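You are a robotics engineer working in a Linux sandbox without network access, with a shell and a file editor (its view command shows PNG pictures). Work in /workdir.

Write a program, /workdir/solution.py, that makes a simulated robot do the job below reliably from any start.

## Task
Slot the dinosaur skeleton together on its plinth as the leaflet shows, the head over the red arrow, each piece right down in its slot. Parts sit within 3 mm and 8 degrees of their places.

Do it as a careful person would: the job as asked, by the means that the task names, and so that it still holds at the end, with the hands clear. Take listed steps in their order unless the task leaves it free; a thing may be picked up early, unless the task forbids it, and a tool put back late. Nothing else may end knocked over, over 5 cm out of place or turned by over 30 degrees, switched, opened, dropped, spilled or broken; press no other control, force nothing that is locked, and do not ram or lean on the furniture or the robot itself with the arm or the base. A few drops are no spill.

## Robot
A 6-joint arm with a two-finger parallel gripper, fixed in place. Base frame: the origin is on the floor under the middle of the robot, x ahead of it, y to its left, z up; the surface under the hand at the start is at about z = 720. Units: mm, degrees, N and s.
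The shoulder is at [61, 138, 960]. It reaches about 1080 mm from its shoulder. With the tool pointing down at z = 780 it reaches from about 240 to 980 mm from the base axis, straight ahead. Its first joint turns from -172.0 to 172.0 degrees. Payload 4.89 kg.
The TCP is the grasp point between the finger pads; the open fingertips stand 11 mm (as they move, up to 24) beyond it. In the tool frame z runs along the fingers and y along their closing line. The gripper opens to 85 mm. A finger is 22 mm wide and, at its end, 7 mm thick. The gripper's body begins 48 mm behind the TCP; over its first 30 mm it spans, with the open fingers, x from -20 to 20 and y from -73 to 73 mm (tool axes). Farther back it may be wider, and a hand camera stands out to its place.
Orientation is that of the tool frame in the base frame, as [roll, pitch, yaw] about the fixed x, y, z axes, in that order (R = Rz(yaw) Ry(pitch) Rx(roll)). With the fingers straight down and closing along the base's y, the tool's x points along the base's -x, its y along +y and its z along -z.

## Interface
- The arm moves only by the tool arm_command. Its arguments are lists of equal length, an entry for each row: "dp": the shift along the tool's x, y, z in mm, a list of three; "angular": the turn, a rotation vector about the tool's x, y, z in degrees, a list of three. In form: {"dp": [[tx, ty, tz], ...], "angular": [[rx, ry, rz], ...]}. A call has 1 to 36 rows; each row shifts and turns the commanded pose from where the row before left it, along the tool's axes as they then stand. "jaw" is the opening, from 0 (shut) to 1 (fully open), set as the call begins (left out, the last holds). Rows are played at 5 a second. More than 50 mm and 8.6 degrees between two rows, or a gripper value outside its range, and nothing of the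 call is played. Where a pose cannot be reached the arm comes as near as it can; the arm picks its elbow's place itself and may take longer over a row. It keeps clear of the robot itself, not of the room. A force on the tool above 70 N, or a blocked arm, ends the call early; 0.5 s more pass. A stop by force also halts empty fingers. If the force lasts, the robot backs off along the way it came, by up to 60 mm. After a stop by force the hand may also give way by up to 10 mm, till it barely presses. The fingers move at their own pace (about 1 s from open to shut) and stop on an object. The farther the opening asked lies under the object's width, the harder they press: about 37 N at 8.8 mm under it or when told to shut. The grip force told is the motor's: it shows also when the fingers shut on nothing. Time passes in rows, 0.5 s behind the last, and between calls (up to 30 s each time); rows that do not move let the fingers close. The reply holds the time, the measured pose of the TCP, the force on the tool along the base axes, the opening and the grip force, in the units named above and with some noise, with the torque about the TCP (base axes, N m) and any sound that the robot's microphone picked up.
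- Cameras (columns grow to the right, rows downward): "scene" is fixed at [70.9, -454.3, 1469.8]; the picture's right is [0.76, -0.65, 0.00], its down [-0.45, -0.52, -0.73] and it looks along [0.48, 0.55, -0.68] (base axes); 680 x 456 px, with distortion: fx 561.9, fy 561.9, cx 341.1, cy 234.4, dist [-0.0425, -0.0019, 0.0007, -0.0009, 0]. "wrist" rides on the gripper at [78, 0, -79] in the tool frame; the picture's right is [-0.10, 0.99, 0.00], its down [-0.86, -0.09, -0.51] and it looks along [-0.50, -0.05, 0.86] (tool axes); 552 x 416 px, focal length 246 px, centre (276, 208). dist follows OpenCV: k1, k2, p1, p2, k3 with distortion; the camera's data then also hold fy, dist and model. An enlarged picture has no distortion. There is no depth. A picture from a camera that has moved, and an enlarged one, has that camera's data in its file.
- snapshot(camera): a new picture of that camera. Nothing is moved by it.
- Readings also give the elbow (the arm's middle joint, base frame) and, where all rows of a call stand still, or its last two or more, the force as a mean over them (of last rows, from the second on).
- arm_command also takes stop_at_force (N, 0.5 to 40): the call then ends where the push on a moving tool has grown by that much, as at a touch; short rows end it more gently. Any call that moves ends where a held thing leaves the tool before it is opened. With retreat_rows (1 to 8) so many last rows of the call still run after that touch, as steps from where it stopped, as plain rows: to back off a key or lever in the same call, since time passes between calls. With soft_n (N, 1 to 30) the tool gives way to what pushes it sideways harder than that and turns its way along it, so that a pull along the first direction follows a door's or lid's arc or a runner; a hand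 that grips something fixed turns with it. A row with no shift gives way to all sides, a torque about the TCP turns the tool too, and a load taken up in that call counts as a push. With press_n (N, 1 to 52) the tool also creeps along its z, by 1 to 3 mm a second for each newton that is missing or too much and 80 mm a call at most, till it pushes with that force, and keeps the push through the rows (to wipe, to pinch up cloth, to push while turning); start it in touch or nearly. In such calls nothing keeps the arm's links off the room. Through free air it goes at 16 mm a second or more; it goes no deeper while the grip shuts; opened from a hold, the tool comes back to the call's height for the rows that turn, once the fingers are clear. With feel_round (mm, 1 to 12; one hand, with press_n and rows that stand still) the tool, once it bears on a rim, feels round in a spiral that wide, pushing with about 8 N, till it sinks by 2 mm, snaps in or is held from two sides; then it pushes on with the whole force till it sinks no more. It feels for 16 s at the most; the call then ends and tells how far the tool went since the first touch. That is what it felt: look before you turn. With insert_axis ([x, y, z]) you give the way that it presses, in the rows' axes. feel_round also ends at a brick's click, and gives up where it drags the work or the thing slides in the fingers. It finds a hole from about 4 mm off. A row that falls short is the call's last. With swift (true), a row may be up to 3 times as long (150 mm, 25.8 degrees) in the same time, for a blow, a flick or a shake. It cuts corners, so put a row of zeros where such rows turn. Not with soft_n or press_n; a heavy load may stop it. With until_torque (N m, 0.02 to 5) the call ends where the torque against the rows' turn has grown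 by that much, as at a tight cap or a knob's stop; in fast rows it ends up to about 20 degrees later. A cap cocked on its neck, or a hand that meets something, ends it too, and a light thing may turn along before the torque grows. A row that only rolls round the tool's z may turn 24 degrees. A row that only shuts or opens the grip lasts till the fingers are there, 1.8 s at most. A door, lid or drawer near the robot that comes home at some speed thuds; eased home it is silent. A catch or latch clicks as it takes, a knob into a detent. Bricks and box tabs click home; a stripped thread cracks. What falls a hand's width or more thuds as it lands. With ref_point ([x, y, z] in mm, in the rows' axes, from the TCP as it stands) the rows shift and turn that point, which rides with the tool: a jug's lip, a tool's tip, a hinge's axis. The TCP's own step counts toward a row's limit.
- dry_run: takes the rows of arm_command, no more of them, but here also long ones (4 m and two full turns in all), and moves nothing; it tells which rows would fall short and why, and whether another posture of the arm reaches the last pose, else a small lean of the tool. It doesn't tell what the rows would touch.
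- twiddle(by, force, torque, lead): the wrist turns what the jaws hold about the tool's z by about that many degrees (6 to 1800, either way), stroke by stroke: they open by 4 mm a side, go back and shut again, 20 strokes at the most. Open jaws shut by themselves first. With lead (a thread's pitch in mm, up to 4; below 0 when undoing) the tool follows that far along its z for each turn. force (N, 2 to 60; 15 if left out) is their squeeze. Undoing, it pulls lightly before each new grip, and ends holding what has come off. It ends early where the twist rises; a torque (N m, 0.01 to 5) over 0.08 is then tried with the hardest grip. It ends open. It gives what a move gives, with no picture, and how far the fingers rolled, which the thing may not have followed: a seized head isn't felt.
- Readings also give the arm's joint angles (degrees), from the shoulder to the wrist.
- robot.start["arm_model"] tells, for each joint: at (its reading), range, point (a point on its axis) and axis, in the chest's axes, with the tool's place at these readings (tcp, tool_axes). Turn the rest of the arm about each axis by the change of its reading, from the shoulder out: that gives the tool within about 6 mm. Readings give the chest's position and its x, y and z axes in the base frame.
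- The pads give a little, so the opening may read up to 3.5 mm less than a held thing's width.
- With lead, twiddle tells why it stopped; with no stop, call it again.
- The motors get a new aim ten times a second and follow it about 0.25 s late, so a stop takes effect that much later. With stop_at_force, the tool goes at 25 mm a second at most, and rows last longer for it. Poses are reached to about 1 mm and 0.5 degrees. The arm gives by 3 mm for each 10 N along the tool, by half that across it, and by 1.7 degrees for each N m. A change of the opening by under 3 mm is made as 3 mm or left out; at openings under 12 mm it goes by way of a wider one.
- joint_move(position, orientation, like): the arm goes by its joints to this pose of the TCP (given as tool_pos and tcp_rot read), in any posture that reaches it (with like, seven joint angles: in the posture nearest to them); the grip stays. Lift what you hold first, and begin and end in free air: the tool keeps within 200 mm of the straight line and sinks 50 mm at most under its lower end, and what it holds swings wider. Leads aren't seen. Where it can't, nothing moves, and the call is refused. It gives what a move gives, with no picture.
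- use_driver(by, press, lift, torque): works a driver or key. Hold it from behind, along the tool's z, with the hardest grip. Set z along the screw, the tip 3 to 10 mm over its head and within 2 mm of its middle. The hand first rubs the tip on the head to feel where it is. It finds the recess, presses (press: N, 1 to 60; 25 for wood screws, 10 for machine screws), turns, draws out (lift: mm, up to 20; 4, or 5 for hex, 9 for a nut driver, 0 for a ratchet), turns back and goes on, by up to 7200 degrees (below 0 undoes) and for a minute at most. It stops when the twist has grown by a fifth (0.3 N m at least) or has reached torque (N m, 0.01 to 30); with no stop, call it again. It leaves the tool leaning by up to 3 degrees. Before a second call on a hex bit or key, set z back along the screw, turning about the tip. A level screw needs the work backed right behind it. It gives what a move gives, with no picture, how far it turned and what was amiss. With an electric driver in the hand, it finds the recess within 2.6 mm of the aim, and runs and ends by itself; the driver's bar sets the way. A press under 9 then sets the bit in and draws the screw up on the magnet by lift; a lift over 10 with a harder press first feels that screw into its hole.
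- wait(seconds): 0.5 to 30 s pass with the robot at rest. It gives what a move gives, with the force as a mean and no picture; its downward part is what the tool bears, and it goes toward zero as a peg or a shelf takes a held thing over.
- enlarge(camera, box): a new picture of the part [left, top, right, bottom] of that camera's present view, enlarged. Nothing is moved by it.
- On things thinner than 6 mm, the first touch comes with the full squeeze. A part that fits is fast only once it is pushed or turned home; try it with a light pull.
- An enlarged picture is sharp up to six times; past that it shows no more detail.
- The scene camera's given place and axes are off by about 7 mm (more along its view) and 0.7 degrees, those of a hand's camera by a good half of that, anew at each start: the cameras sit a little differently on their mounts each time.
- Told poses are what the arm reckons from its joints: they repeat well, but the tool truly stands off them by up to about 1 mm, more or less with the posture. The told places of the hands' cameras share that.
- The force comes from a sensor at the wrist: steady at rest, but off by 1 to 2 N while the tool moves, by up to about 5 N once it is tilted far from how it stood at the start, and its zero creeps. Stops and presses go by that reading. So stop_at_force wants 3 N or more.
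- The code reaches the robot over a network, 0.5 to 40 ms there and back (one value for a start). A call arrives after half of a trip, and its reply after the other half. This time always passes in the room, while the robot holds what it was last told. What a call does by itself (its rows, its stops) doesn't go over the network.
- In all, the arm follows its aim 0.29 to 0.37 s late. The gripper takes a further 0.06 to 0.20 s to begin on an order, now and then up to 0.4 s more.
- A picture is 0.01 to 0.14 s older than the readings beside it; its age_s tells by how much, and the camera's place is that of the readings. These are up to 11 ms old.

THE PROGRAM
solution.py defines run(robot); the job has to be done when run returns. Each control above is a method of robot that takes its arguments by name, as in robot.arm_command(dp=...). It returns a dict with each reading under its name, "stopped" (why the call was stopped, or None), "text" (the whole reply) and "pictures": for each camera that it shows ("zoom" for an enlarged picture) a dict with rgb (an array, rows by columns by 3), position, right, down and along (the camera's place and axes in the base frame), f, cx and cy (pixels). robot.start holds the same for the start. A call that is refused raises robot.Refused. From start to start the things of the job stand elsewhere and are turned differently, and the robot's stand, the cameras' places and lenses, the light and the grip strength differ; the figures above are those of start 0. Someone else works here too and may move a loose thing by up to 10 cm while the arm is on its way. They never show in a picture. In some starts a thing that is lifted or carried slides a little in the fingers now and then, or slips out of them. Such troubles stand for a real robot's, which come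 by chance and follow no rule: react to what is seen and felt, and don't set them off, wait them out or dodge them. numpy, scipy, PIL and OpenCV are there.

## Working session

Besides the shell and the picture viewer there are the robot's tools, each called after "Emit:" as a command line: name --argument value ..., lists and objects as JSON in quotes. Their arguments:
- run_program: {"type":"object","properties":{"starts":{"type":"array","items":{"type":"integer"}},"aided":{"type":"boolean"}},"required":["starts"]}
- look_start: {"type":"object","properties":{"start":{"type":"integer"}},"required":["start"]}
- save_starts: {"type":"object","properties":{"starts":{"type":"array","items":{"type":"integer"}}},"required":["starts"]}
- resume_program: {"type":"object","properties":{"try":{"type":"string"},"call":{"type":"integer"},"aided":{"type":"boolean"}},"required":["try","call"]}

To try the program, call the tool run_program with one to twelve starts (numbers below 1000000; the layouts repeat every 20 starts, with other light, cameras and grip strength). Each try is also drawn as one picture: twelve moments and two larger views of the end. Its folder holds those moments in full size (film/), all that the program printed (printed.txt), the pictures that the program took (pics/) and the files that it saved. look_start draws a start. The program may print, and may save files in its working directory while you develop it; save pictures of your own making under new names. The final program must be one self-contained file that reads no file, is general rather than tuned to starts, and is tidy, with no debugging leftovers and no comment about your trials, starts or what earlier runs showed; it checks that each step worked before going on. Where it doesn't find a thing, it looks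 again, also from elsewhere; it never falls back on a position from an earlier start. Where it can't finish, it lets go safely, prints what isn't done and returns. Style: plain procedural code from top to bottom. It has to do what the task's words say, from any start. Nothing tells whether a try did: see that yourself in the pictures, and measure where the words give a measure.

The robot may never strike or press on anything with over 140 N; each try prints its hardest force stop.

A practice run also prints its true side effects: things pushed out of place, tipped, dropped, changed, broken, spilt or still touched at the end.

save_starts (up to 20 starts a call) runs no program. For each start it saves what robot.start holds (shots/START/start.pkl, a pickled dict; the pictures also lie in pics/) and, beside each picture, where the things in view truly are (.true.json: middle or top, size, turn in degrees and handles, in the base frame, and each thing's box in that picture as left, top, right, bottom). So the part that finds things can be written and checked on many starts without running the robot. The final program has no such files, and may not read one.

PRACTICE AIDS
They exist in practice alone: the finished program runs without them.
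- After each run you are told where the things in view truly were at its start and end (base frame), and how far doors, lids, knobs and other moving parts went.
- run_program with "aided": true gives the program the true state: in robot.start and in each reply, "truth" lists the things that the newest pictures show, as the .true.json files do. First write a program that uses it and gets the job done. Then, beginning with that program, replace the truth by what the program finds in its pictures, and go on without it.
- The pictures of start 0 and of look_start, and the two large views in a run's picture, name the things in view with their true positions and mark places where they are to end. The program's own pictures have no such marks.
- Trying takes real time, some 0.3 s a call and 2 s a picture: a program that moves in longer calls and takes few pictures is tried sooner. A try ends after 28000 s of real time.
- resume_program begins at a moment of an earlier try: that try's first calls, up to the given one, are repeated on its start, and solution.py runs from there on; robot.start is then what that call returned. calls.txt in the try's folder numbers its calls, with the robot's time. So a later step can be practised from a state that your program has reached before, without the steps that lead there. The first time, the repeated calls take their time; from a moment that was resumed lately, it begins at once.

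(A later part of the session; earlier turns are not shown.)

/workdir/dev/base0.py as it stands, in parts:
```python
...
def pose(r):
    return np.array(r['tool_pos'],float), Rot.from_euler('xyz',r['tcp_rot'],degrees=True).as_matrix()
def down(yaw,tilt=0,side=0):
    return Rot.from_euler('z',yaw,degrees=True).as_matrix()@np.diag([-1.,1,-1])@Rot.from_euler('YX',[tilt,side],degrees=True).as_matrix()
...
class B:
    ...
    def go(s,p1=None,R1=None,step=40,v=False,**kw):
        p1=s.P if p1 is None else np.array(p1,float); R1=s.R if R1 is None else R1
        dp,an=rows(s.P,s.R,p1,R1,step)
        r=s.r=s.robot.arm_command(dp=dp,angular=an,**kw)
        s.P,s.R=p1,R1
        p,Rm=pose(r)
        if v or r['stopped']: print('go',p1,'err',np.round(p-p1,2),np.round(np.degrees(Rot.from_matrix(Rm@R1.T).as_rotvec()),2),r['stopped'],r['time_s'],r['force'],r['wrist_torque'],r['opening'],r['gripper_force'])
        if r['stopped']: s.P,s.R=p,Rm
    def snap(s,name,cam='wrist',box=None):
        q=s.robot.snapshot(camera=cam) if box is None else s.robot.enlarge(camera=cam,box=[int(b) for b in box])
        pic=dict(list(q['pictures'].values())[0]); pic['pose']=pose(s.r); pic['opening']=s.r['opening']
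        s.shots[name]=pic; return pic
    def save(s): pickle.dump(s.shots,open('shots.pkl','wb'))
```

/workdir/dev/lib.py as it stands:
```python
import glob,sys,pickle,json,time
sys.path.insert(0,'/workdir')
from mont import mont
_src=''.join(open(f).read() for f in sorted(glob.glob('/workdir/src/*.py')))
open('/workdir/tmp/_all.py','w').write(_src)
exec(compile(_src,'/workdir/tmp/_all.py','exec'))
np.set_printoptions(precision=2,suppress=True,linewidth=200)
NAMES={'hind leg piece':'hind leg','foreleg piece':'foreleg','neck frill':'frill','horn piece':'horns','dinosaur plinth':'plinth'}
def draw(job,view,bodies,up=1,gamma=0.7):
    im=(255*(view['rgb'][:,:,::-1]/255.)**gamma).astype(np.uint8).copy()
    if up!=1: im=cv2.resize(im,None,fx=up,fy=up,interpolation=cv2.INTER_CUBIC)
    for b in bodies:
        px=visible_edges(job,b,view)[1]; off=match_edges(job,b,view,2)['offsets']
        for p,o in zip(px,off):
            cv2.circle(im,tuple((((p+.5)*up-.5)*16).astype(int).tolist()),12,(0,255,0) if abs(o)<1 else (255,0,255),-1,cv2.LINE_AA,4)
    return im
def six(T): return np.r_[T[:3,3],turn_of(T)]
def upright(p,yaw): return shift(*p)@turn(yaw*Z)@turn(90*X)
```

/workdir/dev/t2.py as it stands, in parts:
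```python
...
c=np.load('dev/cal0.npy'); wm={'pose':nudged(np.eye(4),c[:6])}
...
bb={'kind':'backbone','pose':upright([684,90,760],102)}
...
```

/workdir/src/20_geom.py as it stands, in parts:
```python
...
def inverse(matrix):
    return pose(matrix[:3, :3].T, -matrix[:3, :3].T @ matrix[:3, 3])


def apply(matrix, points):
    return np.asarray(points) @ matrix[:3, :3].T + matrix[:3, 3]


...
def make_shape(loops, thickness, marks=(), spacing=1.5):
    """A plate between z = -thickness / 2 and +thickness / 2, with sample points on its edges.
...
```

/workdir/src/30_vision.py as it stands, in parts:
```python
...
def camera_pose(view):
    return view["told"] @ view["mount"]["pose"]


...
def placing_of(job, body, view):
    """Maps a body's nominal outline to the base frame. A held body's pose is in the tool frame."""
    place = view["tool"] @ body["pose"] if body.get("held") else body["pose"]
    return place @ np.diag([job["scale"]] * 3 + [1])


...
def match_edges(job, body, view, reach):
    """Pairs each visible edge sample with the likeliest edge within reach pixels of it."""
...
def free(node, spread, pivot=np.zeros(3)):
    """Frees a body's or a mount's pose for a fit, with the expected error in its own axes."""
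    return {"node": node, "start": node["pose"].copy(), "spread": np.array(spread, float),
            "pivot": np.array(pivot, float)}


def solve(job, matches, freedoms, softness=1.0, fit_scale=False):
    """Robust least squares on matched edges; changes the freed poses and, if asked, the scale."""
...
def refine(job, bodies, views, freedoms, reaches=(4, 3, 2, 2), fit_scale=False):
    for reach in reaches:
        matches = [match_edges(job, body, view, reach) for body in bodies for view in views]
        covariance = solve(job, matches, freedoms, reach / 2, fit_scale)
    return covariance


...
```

View /workdir/tmp/a.png

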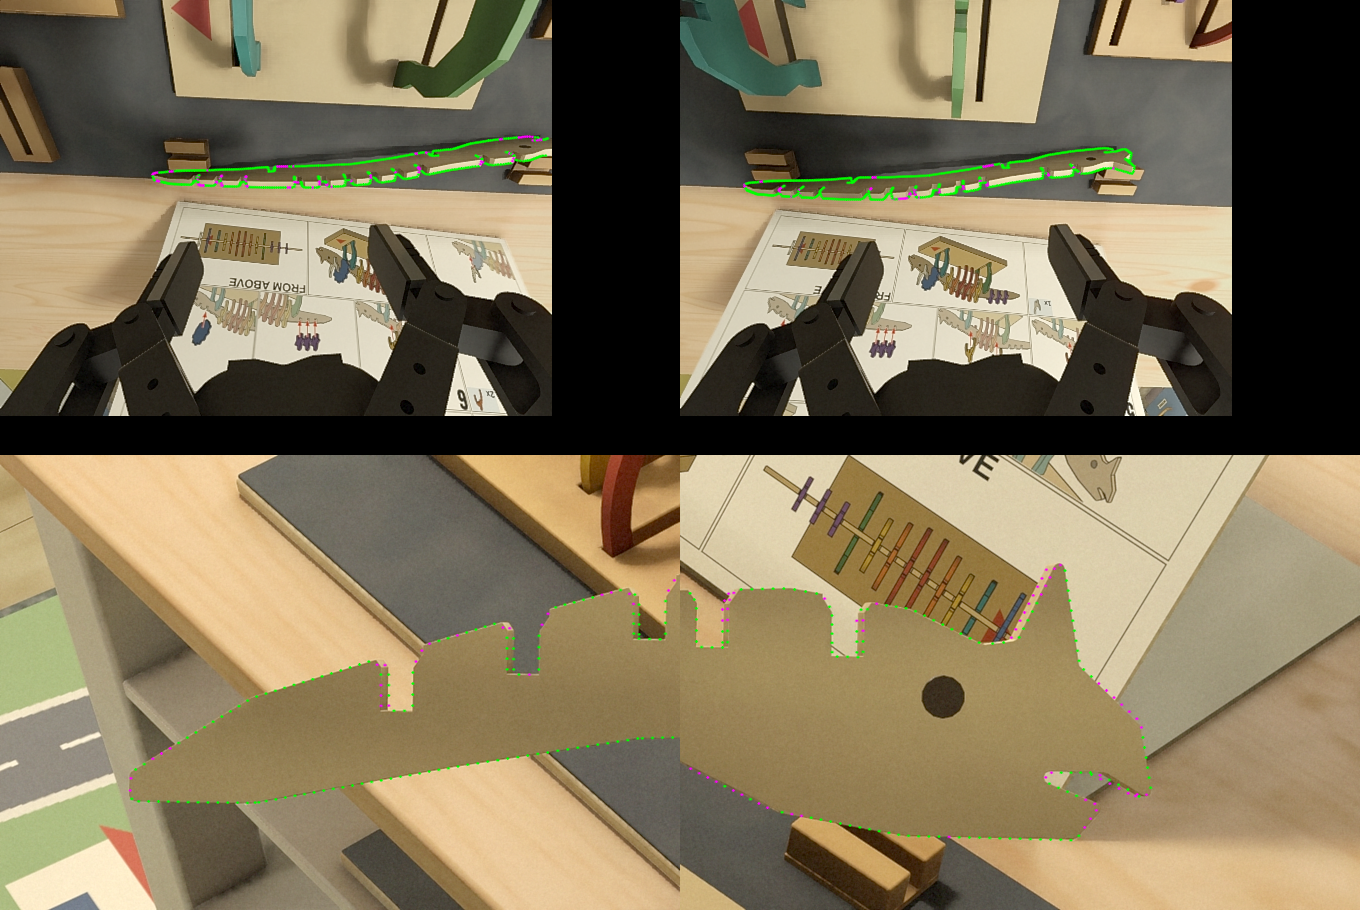

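```bash
cd /workdir; cat dev/t2.py > dev/t3.py; cat >> dev/t3.py <<'EOF'
P=np.load('dev/bb.npy'); P0=P.copy()
for it,reach in enumerate([4,4,3,2,2]):
    KIT['backbone']=make_shape([P],THICKNESS,spacing=0.5)
    refine(job,[hb],H,[free(hb,[5,5,.01,.001,.001,2])],(2,))
    A=[];B=[]
    a,b=KIT['backbone']['sides']
    for v in H:
        m=match_edges(job,hb,v,reach); tc=inverse(camera_pose(v))@placing_of(job,hb,v); seen=apply(tc,m['points']); ray=seen[:,:2]/seen[:,2:]; pm=v['f']/seen[:,2]
        err=((m['pixels']-ray*v['f']-v['centre'])*m['normals']).sum(1); g=(np.c_[m['normals'],-(m['normals']*ray).sum(1)]*pm[:,None])@tc[:3,:3]
        for p,e,gg in zip(m['points'],err,g):
            if abs(p[2])<2.9: continue
            t=np.clip(((p[:2]-a)*(b-a)).sum(1)/((b-a)**2).sum(1),0,1); i=np.linalg.norm(a+(b-a)*t[:,None]-p[:2],axis=1).argmin()
            r=np.zeros((len(P),2)); r[i]=gg[:2]*(1-t[i]); r[(i+1)%len(P)]=gg[:2]*t[i]; A.append(r.ravel()); B.append(e)
    A=np.array(A);B=np.array(B); d=np.zeros(P.size)
    for _ in range(5):
        w=1/(1+((B-A@d)/(reach/3))**2); d=np.linalg.solve(A.T@(A*w[:,None])+np.eye(P.size)*12,A.T@(w*B))
    P=P+d.reshape(-1,2); print(np.median(abs(B-A@d)))
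print(abs(P-P0).max(), np.ptp(P,axis=0))
for i in range(len(P)):
    a,b=P[i],P[(i+1)%len(P)]
    if 5.5<abs(a[0]-b[0])<7 and abs(a[1]-b[1])<.5 and abs(P[i-1][1]-a[1])>6: print('slot',(a+b+P[i-1]+P[i+2])[0]/4,(a+b)[1]/2,'w',abs(a[0]-b[0]+P[i-1][0]-P[i+2][0])/2,'mouth',P[i-2],P[i+3])
np.save('dev/bb1.npy',P)
x,y=P.T; c=x*np.roll(y,-1)-y*np.roll(x,-1); print('centroid',((x+np.roll(x,-1))*c).sum()/3/c.sum(),((y+np.roll(y,-1))*c).sum()/3/c.sum())
EOF
python3 dev/t3.py
cat dev/base0.py > solution.py; cat >> solution.py <<'EOF'
def run(robot):
    b=B(robot)
    yaw=3.37; R0=down(yaw); c=np.array([569.24,51.04,748.9]); u=-R0[:,1]; v=-R0[:,0]
    b.go(c+[0,0,60],R0,jaw=0); b.go(c+[0,0,30]); b.go(c+[0,0,18],step=1,stop_at_force=4,v=True); b.go(v=True); b.go(c+[0,0,60])
    for j in (9,0,10,0,12,0,8,0,13,16,0):
        b.go(jaw=j/85); print(j,b.r['opening'],b.r['time_s'])
    # finger profile against the near edge of the board and table
    R1=down(yaw+90)
    b.go(c-v*90+[0,0,150],R1)
    for d in (3,6,8,11,14,18):
        p=c-v*(61.2+22)+[0,0,24-d]
        b.go(p); b.go(p+v*20,step=1,stop_at_force=4); b.go(); print('depth',d,'thick',-(pose(b.r)[0]-c)@v-61.2,b.r['force'])
        b.go(p)
    b.go(b.P+[0,0,100])
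    for d in (14,20,26,32,38,44):
        p=c-v*(61.2+45)+[0,0,24]
    b.go(c+[0,0,200],R0,jaw=0.26)
    g=np.array([534.3,-171.4,840+2.])
    b.go(g+[0,0,60]); b.go(g,step=10); b.go(jaw=0,v=True); b.go(g+[0,0,20],step=4); b.go(g+[0,0,130])
    s=c+u*78.3+[0,0,107.8+2]
    b.go(s+[0,0,110]); b.go(s+[0,0,6]); b.go(); b.snap('hover','wrist',[200,60,360,180])
    def fine(t):
        for k in range(4):
            e=t-pose(b.r)[0]
            if np.abs(e).max()<0.12: break
            b.go(b.P+e)
        return k
    for du in (0,0.3,0.6,1.0,-0.3,-0.6,-1.0):
        k=fine(s+u*du+[0,0,2]); e=pose(b.r)[0]-s
        P=b.P.copy(); R=b.R.copy()
        b.go(b.P-[0,0,8],step=1,stop_at_force=8); b.go(); e2=pose(b.r)[0]-s
        print('du',du,k,'start',round(e@u,2),round(e@v,2),'end',round(e2@u,2),round(e2@v,2),round(e2[2],2),b.r['force'],b.r['tcp_rot'])
        b.go(s+u*du+[0,0,3],R0,step=3)
    for du in (1.5,-1.5):
        fine(s+u*du+[0,0,1.5])
        b.r=robot.arm_command(dp=[[0,0,0]]*3,angular=[[0,0,0]]*3,press_n=12,feel_round=3); print(b.r['text']); b.P,b.R=pose(b.r); e2=b.P-s; print(e2@u,e2@v,e2[2])
        b.go(b.P+[0,0,22],step=3,v=True)
    b.save()
EOF
```

```text
0.07340097427368164 1.0170752272088999 [569.24  51.04 739.02   0.    -0.02 -86.63] [ 5.39  1.6  -7.5   0.5  -0.14  0.33] [np.float64(0.98), np.float64(0.98), np.float64(0.98), np.float64(0.97), np.float64(0.98), np.float64(0.98), np.float64(0.97), np.float64(0.98)]
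0.28146839141845703 [565.97  55.77 752.47   0.28   0.67 -87.43] 0.7608032536858161
[ 7.75  6.66  8.2  -0.28 -0.17 -1.  ]
[683.14  90.31 758.74  63.39  77.61  78.1 ] 0.8319327731092437
[-0.43 -0.12 -0.43 -0.02  0.2  -0.34] 0.8842676311030742
0.18707428770239687
0.17016982514908588
0.15685562001973724
0.14150862478140425
0.13486119285248238
2.401739735082785 [405.03  64.13]
slot -76.90276903970368 0.07707440883543581 w 6.305032230232719 mouth [-82.09 -13.52] [-72.54 -12.4 ]
slot 77.1737479778176 -0.016488437402552045 w 6.257540058360384 mouth [ 72.81 -12.44] [ 82.25 -13.34]
slot 136.8336259388615 6.663511015437164 w 6.46108876270624 mouth [141.5  17.7] [131.28  19.13]
slot 109.88416405546661 7.975173889060208 w 6.379664981449146 mouth [115.09  19.65] [104.91  19.23]
slot 53.13358287705468 16.751422547566307 w 6.445531713825989 mouth [57.21 26.89] [47.36 29.51]
slot 31.949218908885236 20.90391223983694 w 6.305139687873348 mouth [36.97 32.05] [26.31 33.04]
slot 10.885162384718008 22.99151535767452 w 6.365830810490422 mouth [15.66 34.21] [ 5.82 34.77]
slot -10.139584967536095 23.298586638399684 w 6.281101971609325 mouth [-5.4  34.94] [-15.15  34.43]
slot -31.661992561914982 21.780375810015766 w 6.5427540036494065 mouth [-26.22  33.64] [-36.42  33.02]
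slot -52.765794882355635 18.0168987190503 w 6.417408139994524 mouth [-47.37  30.69] [-57.18  28.37]
slot -103.89485555565665 5.552746586371026 w 6.419300179118501 mouth [-97.95  18.36] [-109.36   15.53]
slot -129.04594475875354 -1.841495411548715 w 6.3420314523290315 mouth [-123.36   11.36] [-133.35    8.39]
slot -154.08315861514123 -9.919194413687197 w 6.531171871830125 mouth [-148.34    3.83] [-158.34    0.29]
centroid 15.14101223663444 1.8571057283278476
```

Emit:
run_program --starts '[0]' --aided true

```text
start 0: the program ran to its end; ended at 173 s after 111 calls; force stops 0; side effects: dino fore is still touched; picture: runs/005_start0/film.png
truly, at the start (base frame, mm): hind leg piece middle [541.0, -304.0, 786.0], turned 93.0 degrees; foreleg piece middle [534.0, -171.0, 786.0], turned 93.0 degrees; backbone middle [684.0, 86.0, 762.0], turned 102.0 degrees; small rib middle [503.0, 333.0, 766.0], turned 93.0 degrees; medium rib middle [537.0, -238.0, 772.0], turned 93.0 degrees; large rib middle [509.0, 234.0, 778.0], turned 93.0 degrees; large rib middle [505.0, 300.0, 778.0], turned 93.0 degrees; medium rib middle [499.0, 400.0, 772.0], turned 93.0 degrees; small rib middle [532.0, -138.0, 766.0], turned 93.0 degrees; tail bone middle [508.0, 267.0, 752.0], turned 93.0 degrees; tail bone middle [502.0, 367.0, 752.0], turned 93.0 degrees; tail bone middle [540.0, -271.0, 752.0], turned 93.0 degrees; neck frill middle [675.0, -238.0, 767.0], turned 93.0 degrees; horn piece middle [534.0, -205.0, 759.0], turned 93.0 degrees; dinosaur plinth middle [569.0, 51.0, 739.0], turned -87.0 degrees; black work board middle [564.0, 50.0, 733.0], turned -87.0 degrees
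truly, at the end (base frame, mm): hind leg piece middle [541.0, -304.0, 786.0], turned 93.0 degrees; foreleg piece middle [569.0, -24.0, 820.0], turned 96.0 degrees; backbone middle [684.0, 86.0, 762.0], turned 102.0 degrees; small rib middle [503.0, 333.0, 766.0], turned 93.0 degrees; medium rib middle [537.0, -238.0, 772.0], turned 93.0 degrees; large rib middle [509.0, 234.0, 778.0], turned 93.0 degrees; large rib middle [505.0, 300.0, 778.0], turned 93.0 degrees; medium rib middle [499.0, 400.0, 772.0], turned 93.0 degrees; small rib middle [532.0, -138.0, 766.0], turned 93.0 degrees; tail bone middle [508.0, 267.0, 752.0], turned 93.0 degrees; tail bone middle [502.0, 367.0, 752.0], turned 93.0 degrees; tail bone middle [540.0, -271.0, 752.0], turned 93.0 degrees; neck frill middle [675.0, -238.0, 767.0], turned 93.0 degrees; horn piece middle [534.0, -205.0, 759.0], turned 93.0 degrees; dinosaur plinth middle [577.0, 51.0, 739.0], turned -87.0 degrees; black work board middle [565.0, 50.0, 733.0], turned -87.0 degrees
 1.51 0.47 -0.5 [0.5, -0.4, 0.4] [179.9, 0.4, -176.5]
go [573.6  -27.72 853.4 ] err [-0.8   0.52  4.6 ] [-0.02  0.3   0.13] stopped in row 7: the force on the tool changed by as much as was asked; the commanded pose now lies on the row's line, as far along as the tool got 111.4 [0.5, -0.4, -0.3] [0.07, 0.05, 0.01] 6.0 35.5
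du -0.3 3 start 0.02 -0.95 end 0.01 -1.05 -0.7 [0.6, -0.3, 0.1] [-180.0, -0.3, -176.5]
go [573.66 -26.63 852.3 ] err [ 0.54 -0.17  5.4 ] [ 0.12 -0.39  0.13] stopped in row 7: the force on the tool changed by as much as was asked; the commanded pose now lies on the row's line, as far along as the tool got 118.5 [0.3, -1.0, 0.3] [0.17, 0.01, 0.01] 6.0 35.8
du -0.6 3 start -0.11 0.26 end -0.3 0.38 -1.0 [0.1, -0.8, 0.7] [180.0, 0.4, -176.5]
go [573.64 -26.03 852.9 ] err [-0.64  0.13  5.2 ] [ 0.09  0.21 -0.37] stopped in row 7: the force on the tool changed by as much as was asked; the commanded pose now lies on the row's line, as far along as the tool got 125.7 [0.0, -0.5, 1.0] [0.08, 0.02, 0.01] 6.0 36.0
du -1.0 3 start -1.14 -0.18 end -1.27 -0.77 -0.6 [-0.1, -0.6, 0.8] [179.9, -0.2, -176.9]
time_s: 148.3
tool_pos: [575.0, -26.7, 855.6]
tcp_rot: [-179.7, -0.4, -175.9]
force: [-2.2, -1.2, 8.7]
mean force: [0.63, 0.12, 7.64]
wrist_torque: [-0.09, 0.31, -0.34]
opening: 6.0
gripper_force: 35.8
joint angles: [-17.8, 15.9, 0.0, 117.8, 133.4, 90.5, -21.9]
elbow: [173.0, -29.1, 1369.0]
joints allow a turn about the tool's z of: [190.0, -150.0]
the tool went since the first touch: [0.6, 2.0, -2.2]
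chest position: [-0.3, 0.2, 960.0]
chest axes: [[1.0, 0.0, 0.0002], [0.0, 1.0, 0.0], [-0.0002, 0.0, 1.0]]
-0.3558383299110599 1.1801955545750065 -3.099999999999909
go [575.  -26.7 877.6] err [ 0.5  0.3 -3. ] [ 0.32 -0.28 -0.4 ] None 150.5 [0.0, -0.4, -0.4] [0.06, 0.01, 0.02] 6.0 35.6
time_s: 171.1
tool_pos: [571.2, -24.7, 856.7]
tcp_rot: [-179.3, 0.3, -175.5]
force: [1.9, -2.2, 8.1]
mean force: [-0.5, -0.54, 7.48]
wrist_torque: [-0.06, 0.09, 0.01]
opening: 6.0
gripper_force: 35.7
joint angles: [-17.7, 15.1, 0.0, 119.0, 134.6, 90.5, -22.2]
elbow: [168.0, -27.0, 1369.9]
joints allow a turn about the tool's z of: [190.0, -150.0]
the tool went since the first touch: [-2.0, 1.2, -2.1]
chest position: [-0.2, 0.2, 960.0]
chest axes: [[1.0, 0.0, 0.0001], [0.0, 1.0, 0.0], [-0.0001, 0.0, 1.0]]
-2.5757578331825 -2.495665895343194 -1.9999999999998863
go [571.2 -24.7 878.7] err [-1.8  1.5 -4.3] [0.37 0.33 1.  ] None 173.3 [-0.2, 0.2, -0.3] [-0.02, -0.03, 0.0] 6.0 36.4
```

```bash
cd /workdir; head -50 runs/005_start0/printed.txt | sed 's/stopped in row.*tool got/STOP/' | cut -c1-170 | grep -v "^go.*STOP.*6.0 3"
```

```text
go [569.24  51.04 766.9 ] err [ 0.06 -0.14  5.8 ] [-0.11  0.09 -0.17] STOP 4.7 [-0.1, -0.1, 0.3] [0.02, 0.0, 0.02] 0.0 28.4
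go [569.3  50.9 772.7] err [0.1 0.  0. ] [0. 0. 0.] None 5.5 [0.1, -0.2, 0.2] [0.03, 0.03, 0.02] 0.0 28.2
9 9.9 7.9
0 0.0 9.0
10 9.9 10.2
0 0.0 11.2
12 12.0 12.4
0 0.0 13.5
8 8.1 15.1
0 0.0 16.1
13 12.9 17.4
16 16.1 18.8
0 0.0 20.0
go [506.15  47.32 769.9 ] err [-1.05  0.18  2.4 ] [ 0.01 -0.1   0.13] STOP 29.1 [-1.6, -0.3, 2.6] [0.04, -0.06, -0.02] 0.0 29.6
depth 3 thick 3.1428852091433725 [-1.4, 1.6, 4.6]
go [506.15  47.32 766.9 ] err [-7.45 -1.02 -2.3 ] [0. 0. 0.] STOP 35.3 [-0.1, -0.4, -0.5] [0.04, -0.02, 0.02] 0.0 29.9
depth 6 thick 9.596480026808251 [-0.1, -0.3, -0.4]
go [506.15  47.32 764.9 ] err [-6.75 -0.02  0.4 ] [0. 0. 0.] STOP 41.5 [-0.3, -0.1, -0.9] [0.0, -0.07, 0.0] 0.0 29.6
depth 8 thick 8.838906817808393 [-0.4, -0.3, -1.0]
go [506.15  47.32 761.9 ] err [-7.55 -0.42 -0.3 ] [0. 0. 0.] STOP 47.8 [0.2, 0.0, 0.1] [0.0, 0.03, 0.0] 0.0 30.0
depth 11 thick 9.661036888200144 [0.3, -0.2, 0.0]
go [506.15  47.32 758.9 ] err [-5.45 -0.02 -0.4 ] [0. 0. 0.] STOP 54.4 [0.1, -0.4, -0.3] [0.07, 0.02, 0.01] 0.0 29.6
depth 14 thick 7.235795258847958 [0.0, -0.4, -0.2]
go [506.15  47.32 754.9 ] err [-3.75 -0.62  0.7 ] [0. 0. 0.] STOP 61.4 [0.2, -0.5, -0.2] [0.08, 0.03, 0.01] 0.0 30.0
depth 18 thick 5.7795377249254045 [0.1, -0.5, -0.4]
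go [ 534.3 -171.4  842. ] err [-0.3  0.5 -0.6] [0.   0.   0.13] None 72.3 [0.5, -0.1, 0.4] [0.05, 0.08, 0.02] 6.0 36.0
du 0 3 start 0.37 -0.16 end 0.36 -0.26 -0.9 [0.0, -0.9, 0.9] [180.0, 0.0, -176.5]
du 0.3 3 start 0.27 -0.16 end 0.67 -0.18 -0.9 [0.1, -1.0, 0.1] [180.0, -0.1, -176.5]
du 0.6 2 start 0.68 0.02 end 0.51 0.63 -1.0 [0.0, -0.1, -0.2] [180.0, -0.3, -177.0]
du 1.0 3 start 1.38 -0.02 end 1.51 0.47 -0.5 [0.5, -0.4, 0.4] [179.9, 0.4, -176.5]
du -0.3 3 start 0.02 -0.95 end 0.01 -1.05 -0.7 [0.6, -0.3, 0.1] [-180.0, -0.3, -176.5]
du -0.6 3 start -0.11 0.26 end -0.3 0.38 -1.0 [0.1, -0.8, 0.7] [180.0, 0.4, -176.5]
du -1.0 3 start -1.14 -0.18 end -1.27 -0.77 -0.6 [-0.1, -0.6, 0.8] [179.9, -0.2, -176.9]
time_s: 148.3
tool_pos: [575.0, -26.7, 855.6]
tcp_rot: [-179.7, -0.4, -175.9]
force: [-2.2, -1.2, 8.7]
mean force: [0.63, 0.12, 7.64]
wrist_torque: [-0.09, 0.31, -0.34]
opening: 6.0
gripper_force: 35.8
joint angles: [-17.8, 15.9, 0.0, 117.8, 133.4, 90.5, -21.9]
elbow: [173.0, -29.1, 1369.0]
```

```bash
cd /workdir; cat dev/base0.py > solution.py; cat >> solution.py <<'EOF'
def run(robot):
    b=B(robot); R0=down(3); c=np.array([570,-30,900.])
    b.go(c,R0,jaw=0); b.go()
    def err(): p,R=pose(b.r); return np.r_[p-c,np.degrees(Rot.from_matrix(R@R0.T).as_rotvec())]
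    for ax in (1,0,2):
        L=[]
        for d in [.3,.6,.9,1.2,1.5,1.8,2.1,1.8,1.5,1.2,.9,.6,.3,0,-.3,-.6]:
            b.go(c+np.eye(3)[ax]*d); L.append(np.r_[d,err()])
        print('axis',ax); print(np.round(np.array(L).T,1))
    for ax in (0,2):
        L=[]
        for d in [.15,.3,.45,.6,.75,.9,.75,.6,.45,.3,.15,0,-.15,-.3]:
            b.go(c,Rot.from_rotvec(np.radians(d)*np.eye(3)[ax]).as_matrix()@R0); L.append(np.r_[d,err()])
        print('rot',ax); print(np.round(np.array(L).T,1))
    for step in (1,4):
        b.go(c+[0,0,60],R0);L=[]
        for z in range(40,-1,-4):
            b.go(c+[0,0,z],step=step); L.append(err()-[0,0,z,0,0,0])
        print('down',step); print(np.round(np.array(L).T,1))
    L=[]
    for k in range(8):
        b.go(c+[0,0,20]); b.go(c,step=5); b.go(); L.append(err())
    print('repeat'); print(np.round(np.array(L).T,1))
EOF
```

```text
(no output)
```

Emit:
run_program --starts '[0]' --aided true

```text
start 0: the program ran to its end; ended at 123 s after 126 calls; force stops 0; side effects: none; picture: runs/006_start0/film.png
truly, at the start (base frame, mm): hind leg piece middle [541.0, -304.0, 786.0], turned 93.0 degrees; foreleg piece middle [534.0, -171.0, 786.0], turned 93.0 degrees; backbone middle [684.0, 86.0, 762.0], turned 102.0 degrees; small rib middle [503.0, 333.0, 766.0], turned 93.0 degrees; medium rib middle [537.0, -238.0, 772.0], turned 93.0 degrees; large rib middle [509.0, 234.0, 778.0], turned 93.0 degrees; large rib middle [505.0, 300.0, 778.0], turned 93.0 degrees; medium rib middle [499.0, 400.0, 772.0], turned 93.0 degrees; small rib middle [532.0, -138.0, 766.0], turned 93.0 degrees; tail bone middle [508.0, 267.0, 752.0], turned 93.0 degrees; tail bone middle [502.0, 367.0, 752.0],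 turned 93.0 degrees; tail bone middle [540.0, -271.0, 752.0], turned 93.0 degrees; neck frill middle [675.0, -238.0, 767.0], turned 93.0 degrees; horn piece middle [534.0, -205.0, 759.0], turned 93.0 degrees; dinosaur plinth middle [569.0, 51.0, 739.0], turned -87.0 degrees; black work board middle [564.0, 50.0, 733.0], turned -87.0 degrees
truly, at the end (base frame, mm): hind leg piece middle [541.0, -304.0, 786.0], turned 93.0 degrees; foreleg piece middle [534.0, -171.0, 786.0], turned 93.0 degrees; backbone middle [684.0, 86.0, 762.0], turned 102.0 degrees; small rib middle [503.0, 333.0, 766.0], turned 93.0 degrees; medium rib middle [537.0, -238.0, 772.0], turned 93.0 degrees; large rib middle [509.0, 234.0, 778.0], turned 93.0 degrees; large rib middle [505.0, 300.0, 778.0], turned 93.0 degrees; medium rib middle [499.0, 400.0, 772.0], turned 93.0 degrees; small rib middle [532.0, -138.0, 766.0], turned 93.0 degrees; tail bone middle [508.0, 267.0, 752.0], turned 93.0 degrees; tail bone middle [502.0, 367.0, 752.0], turned 93.0 degrees; tail bone middle [540.0, -271.0, 752.0], turned 93.0 degrees; neck frill middle [675.0, -238.0, 767.0], turned 93.0 degrees; horn piece middle [534.0, -205.0, 759.0], turned 93.0 degrees; dinosaur plinth middle [569.0, 51.0, 739.0], turned -87.0 degrees; black work board middle [564.0, 50.0, 733.0], turned -87.0 degrees
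0.3 -0.3  0.   0.   0.   0.   0.   0.  -0.1 -0.1 -0.1 -0.1 -0.1 -0.1]
 [ 0.1  0.1  0.1  0.1  0.4  0.5  0.5  0.5  0.5  0.5  0.4  0.4  0.4  0.1  0.1  0.1]
 [ 0.7  0.6  0.6  0.6  1.6  1.5  1.5  1.5  1.5  1.5  0.5  0.5  0.5 -0.6 -0.6 -0.6]
 [-0.  -0.  -0.  -0.  -0.  -0.  -0.  -0.  -0.  -0.  -0.  -0.  -0.  -0.  -0.  -0. ]
 [-0.  -0.  -0.  -0.  -0.  -0.  -0.  -0.  -0.  -0.  -0.  -0.  -0.  -0.  -0.  -0. ]
 [-0.1 -0.1 -0.1 -0.1 -0.1 -0.1 -0.1 -0.1 -0.1 -0.1 -0.1 -0.1 -0.1 -0.1 -0.1 -0.1]]
rot 0
[[ 0.2  0.3  0.4  0.6  0.8  0.9  0.8  0.6  0.4  0.3  0.2  0.  -0.2 -0.3]
 [-0.1 -0.1  0.   0.   0.   0.   0.   0.   0.   0.   0.  -0.1  0.   0. ]
 [ 0.1  0.1 -0.1  0.   0.   0.   0.   0.   0.   0.   0.   0.1  0.1  0.1]
 [-0.6 -0.6 -0.5 -0.6 -0.5 -0.5 -0.5 -0.5 -0.5 -0.5 -0.6 -0.5 -0.5 -0.5]
 [-0.  -0.   0.6  0.5  0.5  0.5  0.5  0.5  0.5  0.5  0.5 -0.2 -0.2 -0.2]
 [-0.  -0.   0.   0.   0.   0.   0.   0.   0.   0.   0.  -0.1 -0.1 -0.1]
 [-0.1 -0.1 -0.  -0.  -0.  -0.  -0.  -0.  -0.  -0.  -0.  -0.1 -0.1 -0. ]]
rot 2
[[ 0.2  0.3  0.4  0.6  0.8  0.9  0.8  0.6  0.4  0.3  0.2  0.  -0.2 -0.3]
 [ 0.   0.   0.   0.   0.   0.   0.   0.   0.   0.   0.   0.  -0.1  0. ]
 [ 0.1  0.1  0.1  0.1  0.1  0.1  0.1  0.1  0.1  0.1  0.1  0.   0.1  0. ]
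 [-0.5 -0.5 -0.5 -0.5 -0.5 -0.6 -0.5 -0.6 -0.5 -0.6 -0.6 -0.6 -0.6 -0.6]
 [-0.2 -0.2 -0.2 -0.2 -0.2 -0.2 -0.2 -0.2 -0.2 -0.2 -0.2 -0.2 -0.2 -0.2]
 [-0.1 -0.1 -0.1 -0.1 -0.1 -0.1 -0.1 -0.1 -0.1 -0.1 -0.1 -0.1 -0.1 -0.1]
 [-0.1  0.5  0.5  0.5  0.5  1.   1.   0.4  0.5  0.5  0.5 -0.1 -0.1 -0.1]]
down 1
[[-0.1  0.  -0.1 -0.1 -0.1 -0.1  0.1  0.3  0.2  0.2  0.3]
 [ 0.1  0.   0.1 -0.1  0.   0.1 -0.1 -0.3 -0.2 -0.1 -0.1]
 [-0.5 -0.2  0.  -0.5 -0.5  0.5  0.1  0.1  0.1 -0.3 -0.6]
 [-0.2 -0.2 -0.2 -0.2 -0.2 -0.2 -0.2 -0.2 -0.2 -0.2 -0.2]
 [-0.1 -0.1 -0.  -0.  -0.1 -0.  -0.1 -0.1 -0.  -0.1 -0. ]
 [-0.1 -0.1 -0.1 -0.1 -0.1 -0.1 -0.1 -0.1 -0.1 -0.1 -0.1]]
down 4
[[-0.6 -0.2 -0.4 -0.2 -0.3 -0.4 -0.2 -0.2 -0.2 -0.2 -0.3]
 [ 0.3  0.3  0.3  0.3  0.1  0.2  0.3  0.1  0.3  0.2  0. ]
 [ 0.3  0.7  0.3  0.1  0.2 -0.1  0.1  0.1 -0.2 -0.3 -0.5]
 [-0.2 -0.2 -0.2 -0.2 -0.2 -0.2 -0.2 -0.2 -0.2 -0.2 -0.2]
 [-0.  -0.1 -0.1 -0.  -0.1 -0.  -0.1 -0.1 -0.  -0.  -0. ]
 [-0.1 -0.1 -0.1 -0.1 -0.1 -0.1 -0.1 -0.1 -0.1 -0.1 -0.1]]
repeat
[[ 0.5  0.  -0.2 -0.1  0.2  0.1  0.2  0.2]
 [-0.1 -0.1  0.4  0.3  0.1  0.1  0.   0.2]
 [-0.1 -0.4  0.2 -0.2  0.2 -0.3  0.6 -0.2]
 [-0.2 -0.2 -0.2 -0.2 -0.2 -0.2 -0.2 -0.2]
 [-0.1 -0.1 -0.1 -0.1 -0.1 -0.1 -0.1 -0.1]
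 [-0.1 -0.1 -0.  -0.1 -0.1 -0.1 -0.1 -0.1]]
```

```bash
cd /workdir; head -32 runs/006_start0/printed.txt
```

```text
axis 1
[[ 0.3  0.6  0.9  1.2  1.5  1.8  2.1  1.8  1.5  1.2  0.9  0.6  0.3  0.  -0.3 -0.6]
 [-0.1 -0.1 -0.1 -0.1 -0.1 -0.1 -0.1 -0.1 -0.1 -0.1 -0.2 -0.2 -0.2 -0.2 -0.2  0. ]
 [ 0.4  0.4  0.4  1.8  1.8  1.8  1.8  1.8  1.8  1.8  0.2  0.3  0.3  0.3  0.2 -1. ]
 [-0.6 -0.5 -0.6 -0.6 -0.5 -0.5 -0.6 -0.6 -0.5 -0.6 -0.3 -0.4 -0.4 -0.4 -0.4 -0.5]
 [-0.  -0.  -0.  -0.  -0.  -0.  -0.  -0.  -0.  -0.  -0.  -0.  -0.  -0.  -0.  -0. ]
 [-0.  -0.  -0.  -0.  -0.  -0.  -0.  -0.  -0.  -0.  -0.  -0.  -0.  -0.  -0.  -0. ]
 [-0.1 -0.1 -0.1 -0.1 -0.1 -0.1 -0.1 -0.1 -0.1 -0.1 -0.1 -0.1 -0.1 -0.1 -0.1 -0.1]]
axis 0
[[ 0.3  0.6  0.9  1.2  1.5  1.8  2.1  1.8  1.5  1.2  0.9  0.6  0.3  0.  -0.3 -0.6]
 [ 0.7  0.7  0.7  1.3  1.2  1.2  2.1  2.1  1.4  1.4  1.4  0.6  0.7 -0.1 -0.1 -0.1]
 [-0.1 -0.1 -0.1  0.6  0.6  0.6  0.   0.1  0.8  0.7  0.7 -0.4 -0.4  0.3  0.3  0.3]
 [-0.4 -0.5 -0.5 -0.6 -0.7 -0.7 -0.4 -0.5 -0.5 -0.4 -0.5 -0.6 -0.6 -0.5 -0.5 -0.5]
 [-0.  -0.  -0.  -0.  -0.  -0.  -0.  -0.  -0.  -0.  -0.  -0.  -0.  -0.  -0.  -0. ]
 [-0.  -0.  -0.  -0.  -0.  -0.  -0.  -0.  -0.  -0.  -0.  -0.  -0.  -0.  -0.  -0. ]
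 [-0.1 -0.1 -0.1 -0.1 -0.1 -0.1 -0.1 -0.1 -0.1 -0.1 -0.1 -0.1 -0.1 -0.1 -0.1 -0.1]]
axis 2
[[ 0.3  0.6  0.9  1.2  1.5  1.8  2.1  1.8  1.5  1.2  0.9  0.6  0.3  0.  -0.3 -0.6]
 [-0.3 -0.3 -0.3 -0.3  0.   0.   0.   0.   0.   0.  -0.1 -0.1 -0.1 -0.1 -0.1 -0.1]
 [ 0.1  0.1  0.1  0.1  0.4  0.5  0.5  0.5  0.5  0.5  0.4  0.4  0.4  0.1  0.1  0.1]
 [ 0.7  0.6  0.6  0.6  1.6  1.5  1.5  1.5  1.5  1.5  0.5  0.5  0.5 -0.6 -0.6 -0.6]
 [-0.  -0.  -0.  -0.  -0.  -0.  -0.  -0.  -0.  -0.  -0.  -0.  -0.  -0.  -0.  -0. ]
 [-0.  -0.  -0.  -0.  -0.  -0.  -0.  -0.  -0.  -0.  -0.  -0.  -0.  -0.  -0.  -0. ]
 [-0.1 -0.1 -0.1 -0.1 -0.1 -0.1 -0.1 -0.1 -0.1 -0.1 -0.1 -0.1 -0.1 -0.1 -0.1 -0.1]]
rot 0
[[ 0.2  0.3  0.4  0.6  0.8  0.9  0.8  0.6  0.4  0.3  0.2  0.  -0.2 -0.3]
 [-0.1 -0.1  0.   0.   0.   0.   0.   0.   0.   0.   0.  -0.1  0.   0. ]
 [ 0.1  0.1 -0.1  0.   0.   0.   0.   0.   0.   0.   0.   0.1  0.1  0.1]
 [-0.6 -0.6 -0.5 -0.6 -0.5 -0.5 -0.5 -0.5 -0.5 -0.5 -0.6 -0.5 -0.5 -0.5]
 [-0.  -0.   0.6  0.5  0.5  0.5  0.5  0.5  0.5  0.5  0.5 -0.2 -0.2 -0.2]
 [-0.  -0.   0.   0.   0.   0.   0.   0.   0.   0.   0.  -0.1 -0.1 -0.1]
 [-0.1 -0.1 -0.  -0.  -0.  -0.  -0.  -0.  -0.  -0.  -0.  -0.1 -0.1 -0. ]]
```

```bash
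cd /workdir; cat dev/base0.py > solution.py; cat >> solution.py <<'EOF'
def run(robot):
    b=B(robot)
    yaw=3.37; R0=down(yaw); c=np.array([569.24,51.04,748.9]); u=-R0[:,1]; v=-R0[:,0]
    def go(*a,**k):
        b.P,b.R=pose(b.r); b.go(*a,**k)
    g=np.array([534.3,-171.4,840+2.])
    go(g+[0,0,100],R0,jaw=0.26); go(g+[0,0,40],R0); go(g,step=10); go(jaw=0); g=pose(b.r)[0]; go(g+[0,0,20],step=4,v=True); go(g+[0,0,130])
    hgt=g[2]-732.0
    s=c+u*78.3
    def foot(): p,R=pose(b.r); e=p+R[:,2]*hgt-s; return np.round([e@u,e@v,e[2]],2),np.round(np.degrees(Rot.from_matrix(R@R0.T).as_rotvec()),1),b.r['force'],b.r['wrist_torque']
    go(s+[0,0,hgt+110]); go(s+[0,0,hgt+6],R0)
    for du in (0,0.4,0.8,-0.4,-0.8):
        R=pose(b.r)[1]
        go(s+u*du+[0,0,2]-R[:,2]*hgt); print('du',du,*foot())
        go(pose(b.r)[0]-[0,0,5],step=1); print('   ',*foot())
        go(pose(b.r)[0]+[0,0,10],step=3)
    for du in (0,1,-1):
        R1=Rot.from_rotvec(np.cross([0,0,1],u)*np.radians(7)).as_matrix()@R0
        go(s+u*(du-1.5)+[0,0,4]-R1[:,2]*hgt,R1); R1=pose(b.r)[1]
        go(s+u*(du-1.5)+[0,0,1.5]-R1[:,2]*hgt); print('lean',du,*foot())
        go(pose(b.r)[0]-[0,0,3],step=1); print('   ',*foot())
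        for k in range(4):
            go(pose(b.r)[0]+u*1.0,step=.5); print('   s',*foot())
            if foot()[0][2]<-0.9: break
        go(pose(b.r)[0]-[0,0,1.2],step=1); print('   ',*foot())
        p,R=pose(b.r); f=p+R[:,2]*hgt
        go(f-R0[:,2]*hgt,R0,step=2); print('   up',*foot())
        for k in range(5):
            go(pose(b.r)[0]-[0,0,3.5],step=1); print('   d',*foot())
        if du!=-1: go(pose(b.r)[0]+[0,0,5],step=3); print('   pull',*foot()); go(pose(b.r)[0]+[0,0,22],step=3); print('   pull',*foot())
    go(jaw=0.26); go(pose(b.r)[0]+[0,0,60])
EOF
```

```text
(no output)
```

Emit:
run_program --starts '[0]' --aided true

```text
start 0: the program ran to its end; ended at 88 s after 65 calls; force stops 0; side effects: none; picture: runs/007_start0/film.png
truly, at the start (base frame, mm): hind leg piece middle [541.0, -304.0, 786.0], turned 93.0 degrees; foreleg piece middle [534.0, -171.0, 786.0], turned 93.0 degrees; backbone middle [684.0, 86.0, 762.0], turned 102.0 degrees; small rib middle [503.0, 333.0, 766.0], turned 93.0 degrees; medium rib middle [537.0, -238.0, 772.0], turned 93.0 degrees; large rib middle [509.0, 234.0, 778.0], turned 93.0 degrees; large rib middle [505.0, 300.0, 778.0], turned 93.0 degrees; medium rib middle [499.0, 400.0, 772.0], turned 93.0 degrees; small rib middle [532.0, -138.0, 766.0], turned 93.0 degrees; tail bone middle [508.0, 267.0, 752.0], turned 93.0 degrees; tail bone middle [502.0, 367.0, 752.0], turned 93.0 degrees; tail bone middle [540.0, -271.0, 752.0], turned 93.0 degrees; neck frill middle [675.0, -238.0, 767.0], turned 93.0 degrees; horn piece middle [534.0, -205.0, 759.0], turned 93.0 degrees; dinosaur plinth middle [569.0, 51.0, 739.0], turned -87.0 degrees; black work board middle [564.0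, 50.0, 733.0], turned -87.0 degrees
truly, at the end (base frame, mm): hind leg piece middle [541.0, -304.0, 786.0], turned 93.0 degrees; foreleg piece middle [572.0, -26.0, 803.0], turned 93.0 degrees; backbone middle [684.0, 86.0, 762.0], turned 102.0 degrees; small rib middle [503.0, 333.0, 766.0], turned 93.0 degrees; medium rib middle [537.0, -238.0, 772.0], turned 93.0 degrees; large rib middle [509.0, 234.0, 778.0], turned 93.0 degrees; large rib middle [505.0, 300.0, 778.0], turned 93.0 degrees; medium rib middle [499.0, 400.0, 772.0], turned 93.0 degrees; small rib middle [532.0, -138.0, 766.0], turned 93.0 degrees; tail bone middle [508.0, 267.0, 752.0], turned 93.0 degrees; tail bone middle [502.0, 367.0, 752.0], turned 93.0 degrees; tail bone middle [540.0, -271.0, 752.0], turned 93.0 degrees; neck frill middle [675.0, -238.0, 767.0], turned 93.0 degrees; horn piece middle [534.0, -205.0, 759.0], turned 93.0 degrees; dinosaur plinth middle [570.0, 50.0, 739.0], turned -86.0 degrees; black work board middle [565.0, 50.0, 733.0], turned -87.0 degrees
 [ 7.4  0.7 -0.2] [0.6, 1.0, 10.2] [0.29, 0.17, 0.02]
    [0.96 0.24 1.92] [ 7.4  0.7 -0.2] [0.0, 0.9, 12.9] [0.33, 0.17, 0.02]
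   up [0.64 0.41 2.3 ] [-0.2 -0.4 -0.2] [-0.1, 0.4, 12.3] [0.24, 0.17, 0.0]
   d [0.85 0.5  2.3 ] [-0.2 -0.4 -0.2] [-4.3, 0.0, 22.3] [0.29, 0.19, 0.01]
   d [0.98 1.17 1.9 ] [-0.1 -0.5 -0.2] [-5.2, 0.3, 29.7] [0.31, 0.3, 0.02]
   d [ 1.02  2.25 -0.19] [-0.1 -0.8 -0.2] [-2.9, 0.8, 33.4] [0.34, 0.18, 0.04]
   d [ 0.75  2.65 -3.99] [ 0.  -0.8 -0.2] [-2.5, 1.5, 33.7] [0.36, 0.19, 0.03]
   d [ 0.18  3.45 -7.28] [ 0.3 -1.  -0.1] [-1.5, 2.3, 33.5] [0.53, 0.13, 0.07]
   pull [ 0.09  3.44 -7.28] [ 0.4 -1.  -0.1] [0.9, 2.4, 22.0] [0.54, 0.04, 0.04]
   pull [ 0.9  -0.18  5.4 ] [-0.4 -0.3 -0.2] [0.1, -0.5, -0.6] [0.06, 0.01, 0.0]
lean 1 [-0.49  0.73  0.9 ] [ 6.9  0.4 -0.1] [0.0, 0.3, 0.7] [-0.06, 0.0, 0.01]
    [-0.5   0.53 -2.2 ] [ 6.9  0.4 -0.1] [0.3, -0.4, 0.5] [0.06, 0.05, 0.03]
   s [ 0.26 -0.22 -2.4 ] [ 6.9  0.4 -0.1] [0.5, -0.2, 0.8] [0.02, 0.07, 0.02]
    [-0.02  0.2  -3.3 ] [ 6.9  0.4 -0.1] [0.3, -0.4, 0.7] [0.04, 0.05, 0.03]
   up [ 0.    0.57 -3.5 ] [-0.1 -0.   0.3] [0.1, -0.4, -0.7] [0.04, 0.0, 0.02]
   d [-0.09  0.56 -6.8 ] [-0.  -0.   0.3] [-0.2, -0.1, -0.3] [0.01, -0.06, 0.02]
   d [ 0.1   0.64 -6.9 ] [ 0.  -0.1  0.3] [-2.4, 0.0, 6.9] [0.08, -0.08, 0.03]
   d [ 0.2   0.91 -7.  ] [ 0.1 -0.3  0.4] [-5.0, 0.3, 17.0] [0.13, -0.11, 0.05]
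   d [ 0.86  0.87 -7.3 ] [ 0.  -0.5  0.4] [-8.0, -0.6, 24.7] [0.23, -0.15, 0.05]
   d [ 0.72  1.17 -8.  ] [ 0.2 -0.3  0.4] [-7.5, 0.5, 33.3] [0.26, 0.05, 0.06]
   pull [ 0.71  1.19 -8.  ] [ 0.  -0.3  0.4] [-3.1, -0.2, 19.1] [0.17, -0.09, 0.06]
   pull [0.38 0.15 5.7 ] [-0.1 -0.   0.3] [0.4, -0.6, -0.8] [0.08, 0.05, 0.0]
lean -1 [-2.58 -0.03  0.99] [ 7.3  0.6 -0.3] [0.2, 0.1, 0.1] [-0.03, 0.03, 0.02]
    [-2.36  0.26 -2.31] [ 7.3  0.6 -0.3] [0.5, -0.9, 0.2] [0.12, 0.08, 0.02]
   s [-1.73  0.72 -2.41] [ 7.3  0.6 -0.3] [0.5, -0.6, -0.1] [0.09, 0.07, 0.03]
    [-1.63  0.72 -3.41] [ 7.3  0.6 -0.3] [0.8, -0.9, 0.9] [0.12, 0.11, 0.03]
   up [-1.37  1.24 -3.5 ] [-0.1 -0.1  0. ] [0.2, -0.3, -0.4] [0.05, 0.02, 0.0]
   d [-1.16  1.43 -7.  ] [-0.1 -0.1  0. ] [0.0, -1.1, -0.7] [0.16, -0.02, 0.01]
   d [-1.27  1.32 -7.9 ] [ 0.  -0.2  0. ] [-1.4, -0.9, 3.8] [0.16, -0.03, 0.02]
   d [-1.08  1.4  -8.  ] [ 0.  -0.3  0. ] [-3.8, -0.5, 14.0] [0.23, -0.05, 0.03]
   d [-0.87  1.59 -8.  ] [ 0.  -0.3  0. ] [-5.6, -0.6, 23.4] [0.29, 0.04, 0.04]
   d [-0.87  1.89 -8.1 ] [-0.1 -0.4  0. ] [-5.0, -0.5, 30.8] [0.24, 0.14, 0.04]
```

```bash
cd /workdir; head -32 runs/007_start0/printed.txt
```

```text
go [ 534.9 -170.5  862.1] err [-0.3  0.2  0. ] [0. 0. 0.] None 8.1 [0.4, -0.4, -0.7] [0.06, 0.06, 0.0] 6.0 35.8
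du 0 [-0.43 -0.31  2.4 ] [-0.   0.1  0.2] [0.8, -0.4, 0.6] [0.08, 0.14, 0.02]
    [0.49 0.52 2.2 ] [ 0.  -0.1  0.2] [-2.3, -0.1, 11.8] [0.15, 0.15, 0.03]
du 0.4 [-0.07 -0.82  2.6 ] [-0.1  0.1  0.2] [-0.1, -0.2, -0.6] [0.04, -0.01, 0.02]
    [ 0.04 -0.55  2.3 ] [0.  0.  0.2] [-2.5, 0.1, 11.9] [0.12, 0.09, 0.02]
du 0.8 [0.89 0.32 2.9 ] [-0.1 -0.   0.2] [0.0, -0.7, -0.5] [0.09, 0.01, 0.02]
    [0.72 1.04 1.4 ] [-0.2 -0.   0.2] [2.4, -1.1, 8.1] [0.09, 0.2, 0.02]
du -0.4 [-0.47 -0.91  2.3 ] [-0.   0.1  0.2] [0.7, -0.8, 0.7] [0.14, 0.13, 0.02]
    [-0.16 -0.63  2.2 ] [0.  0.  0.2] [-1.6, -0.2, 12.7] [0.17, 0.21, 0.03]
du -0.8 [-0.94 -0.37  2.4 ] [-0.1  0.1  0.2] [-0.2, -1.0, -0.4] [0.13, -0.06, 0.0]
    [-0.93 -0.09  2.3 ] [0.  0.  0.2] [-2.9, -0.4, 12.0] [0.17, 0.05, 0.02]
lean 0 [-1.22 -0.17  2.18] [ 6.8  0.7 -0.2] [-1.5, -1.4, 2.7] [0.01, 0.04, 0.01]
    [-1.19 -0.2   2.25] [ 7.1  0.7 -0.2] [-1.6, -0.9, 10.5] [0.2, 0.17, 0.03]
   s [-1.   -0.1   2.22] [ 7.   0.7 -0.2] [-1.5, -0.9, 10.1] [0.17, 0.15, 0.02]
   s [-0.68 -0.03  2.15] [ 7.1  0.7 -0.2] [-1.7, -0.6, 10.5] [0.25, 0.15, 0.03]
   s [0.15 0.2  2.19] [ 7.3  0.7 -0.2] [0.5, 0.9, 10.0] [0.26, 0.16, 0.02]
   s [0.46 0.17 2.12] [ 7.4  0.7 -0.2] [0.6, 1.0, 10.2] [0.29, 0.17, 0.02]
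    [0.96 0.24 1.92] [ 7.4  0.7 -0.2] [0.0, 0.9, 12.9] [0.33, 0.17, 0.02]
   up [0.64 0.41 2.3 ] [-0.2 -0.4 -0.2] [-0.1, 0.4, 12.3] [0.24, 0.17, 0.0]
   d [0.85 0.5  2.3 ] [-0.2 -0.4 -0.2] [-4.3, 0.0, 22.3] [0.29, 0.19, 0.01]
   d [0.98 1.17 1.9 ] [-0.1 -0.5 -0.2] [-5.2, 0.3, 29.7] [0.31, 0.3, 0.02]
   d [ 1.02  2.25 -0.19] [-0.1 -0.8 -0.2] [-2.9, 0.8, 33.4] [0.34, 0.18, 0.04]
   d [ 0.75  2.65 -3.99] [ 0.  -0.8 -0.2] [-2.5, 1.5, 33.7] [0.36, 0.19, 0.03]
   d [ 0.18  3.45 -7.28] [ 0.3 -1.  -0.1] [-1.5, 2.3, 33.5] [0.53, 0.13, 0.07]
   pull [ 0.09  3.44 -7.28] [ 0.4 -1.  -0.1] [0.9, 2.4, 22.0] [0.54, 0.04, 0.04]
   pull [ 0.9  -0.18  5.4 ] [-0.4 -0.3 -0.2] [0.1, -0.5, -0.6] [0.06, 0.01, 0.0]
lean 1 [-0.49  0.73  0.9 ] [ 6.9  0.4 -0.1] [0.0, 0.3, 0.7] [-0.06, 0.0, 0.01]
    [-0.5   0.53 -2.2 ] [ 6.9  0.4 -0.1] [0.3, -0.4, 0.5] [0.06, 0.05, 0.03]
   s [ 0.26 -0.22 -2.4 ] [ 6.9  0.4 -0.1] [0.5, -0.2, 0.8] [0.02, 0.07, 0.02]
    [-0.02  0.2  -3.3 ] [ 6.9  0.4 -0.1] [0.3, -0.4, 0.7] [0.04, 0.05, 0.03]
   up [ 0.    0.57 -3.5 ] [-0.1 -0.   0.3] [0.1, -0.4, -0.7] [0.04, 0.0, 0.02]
   d [-0.09  0.56 -6.8 ] [-0.  -0.   0.3] [-0.2, -0.1, -0.3] [0.01, -0.06, 0.02]
```

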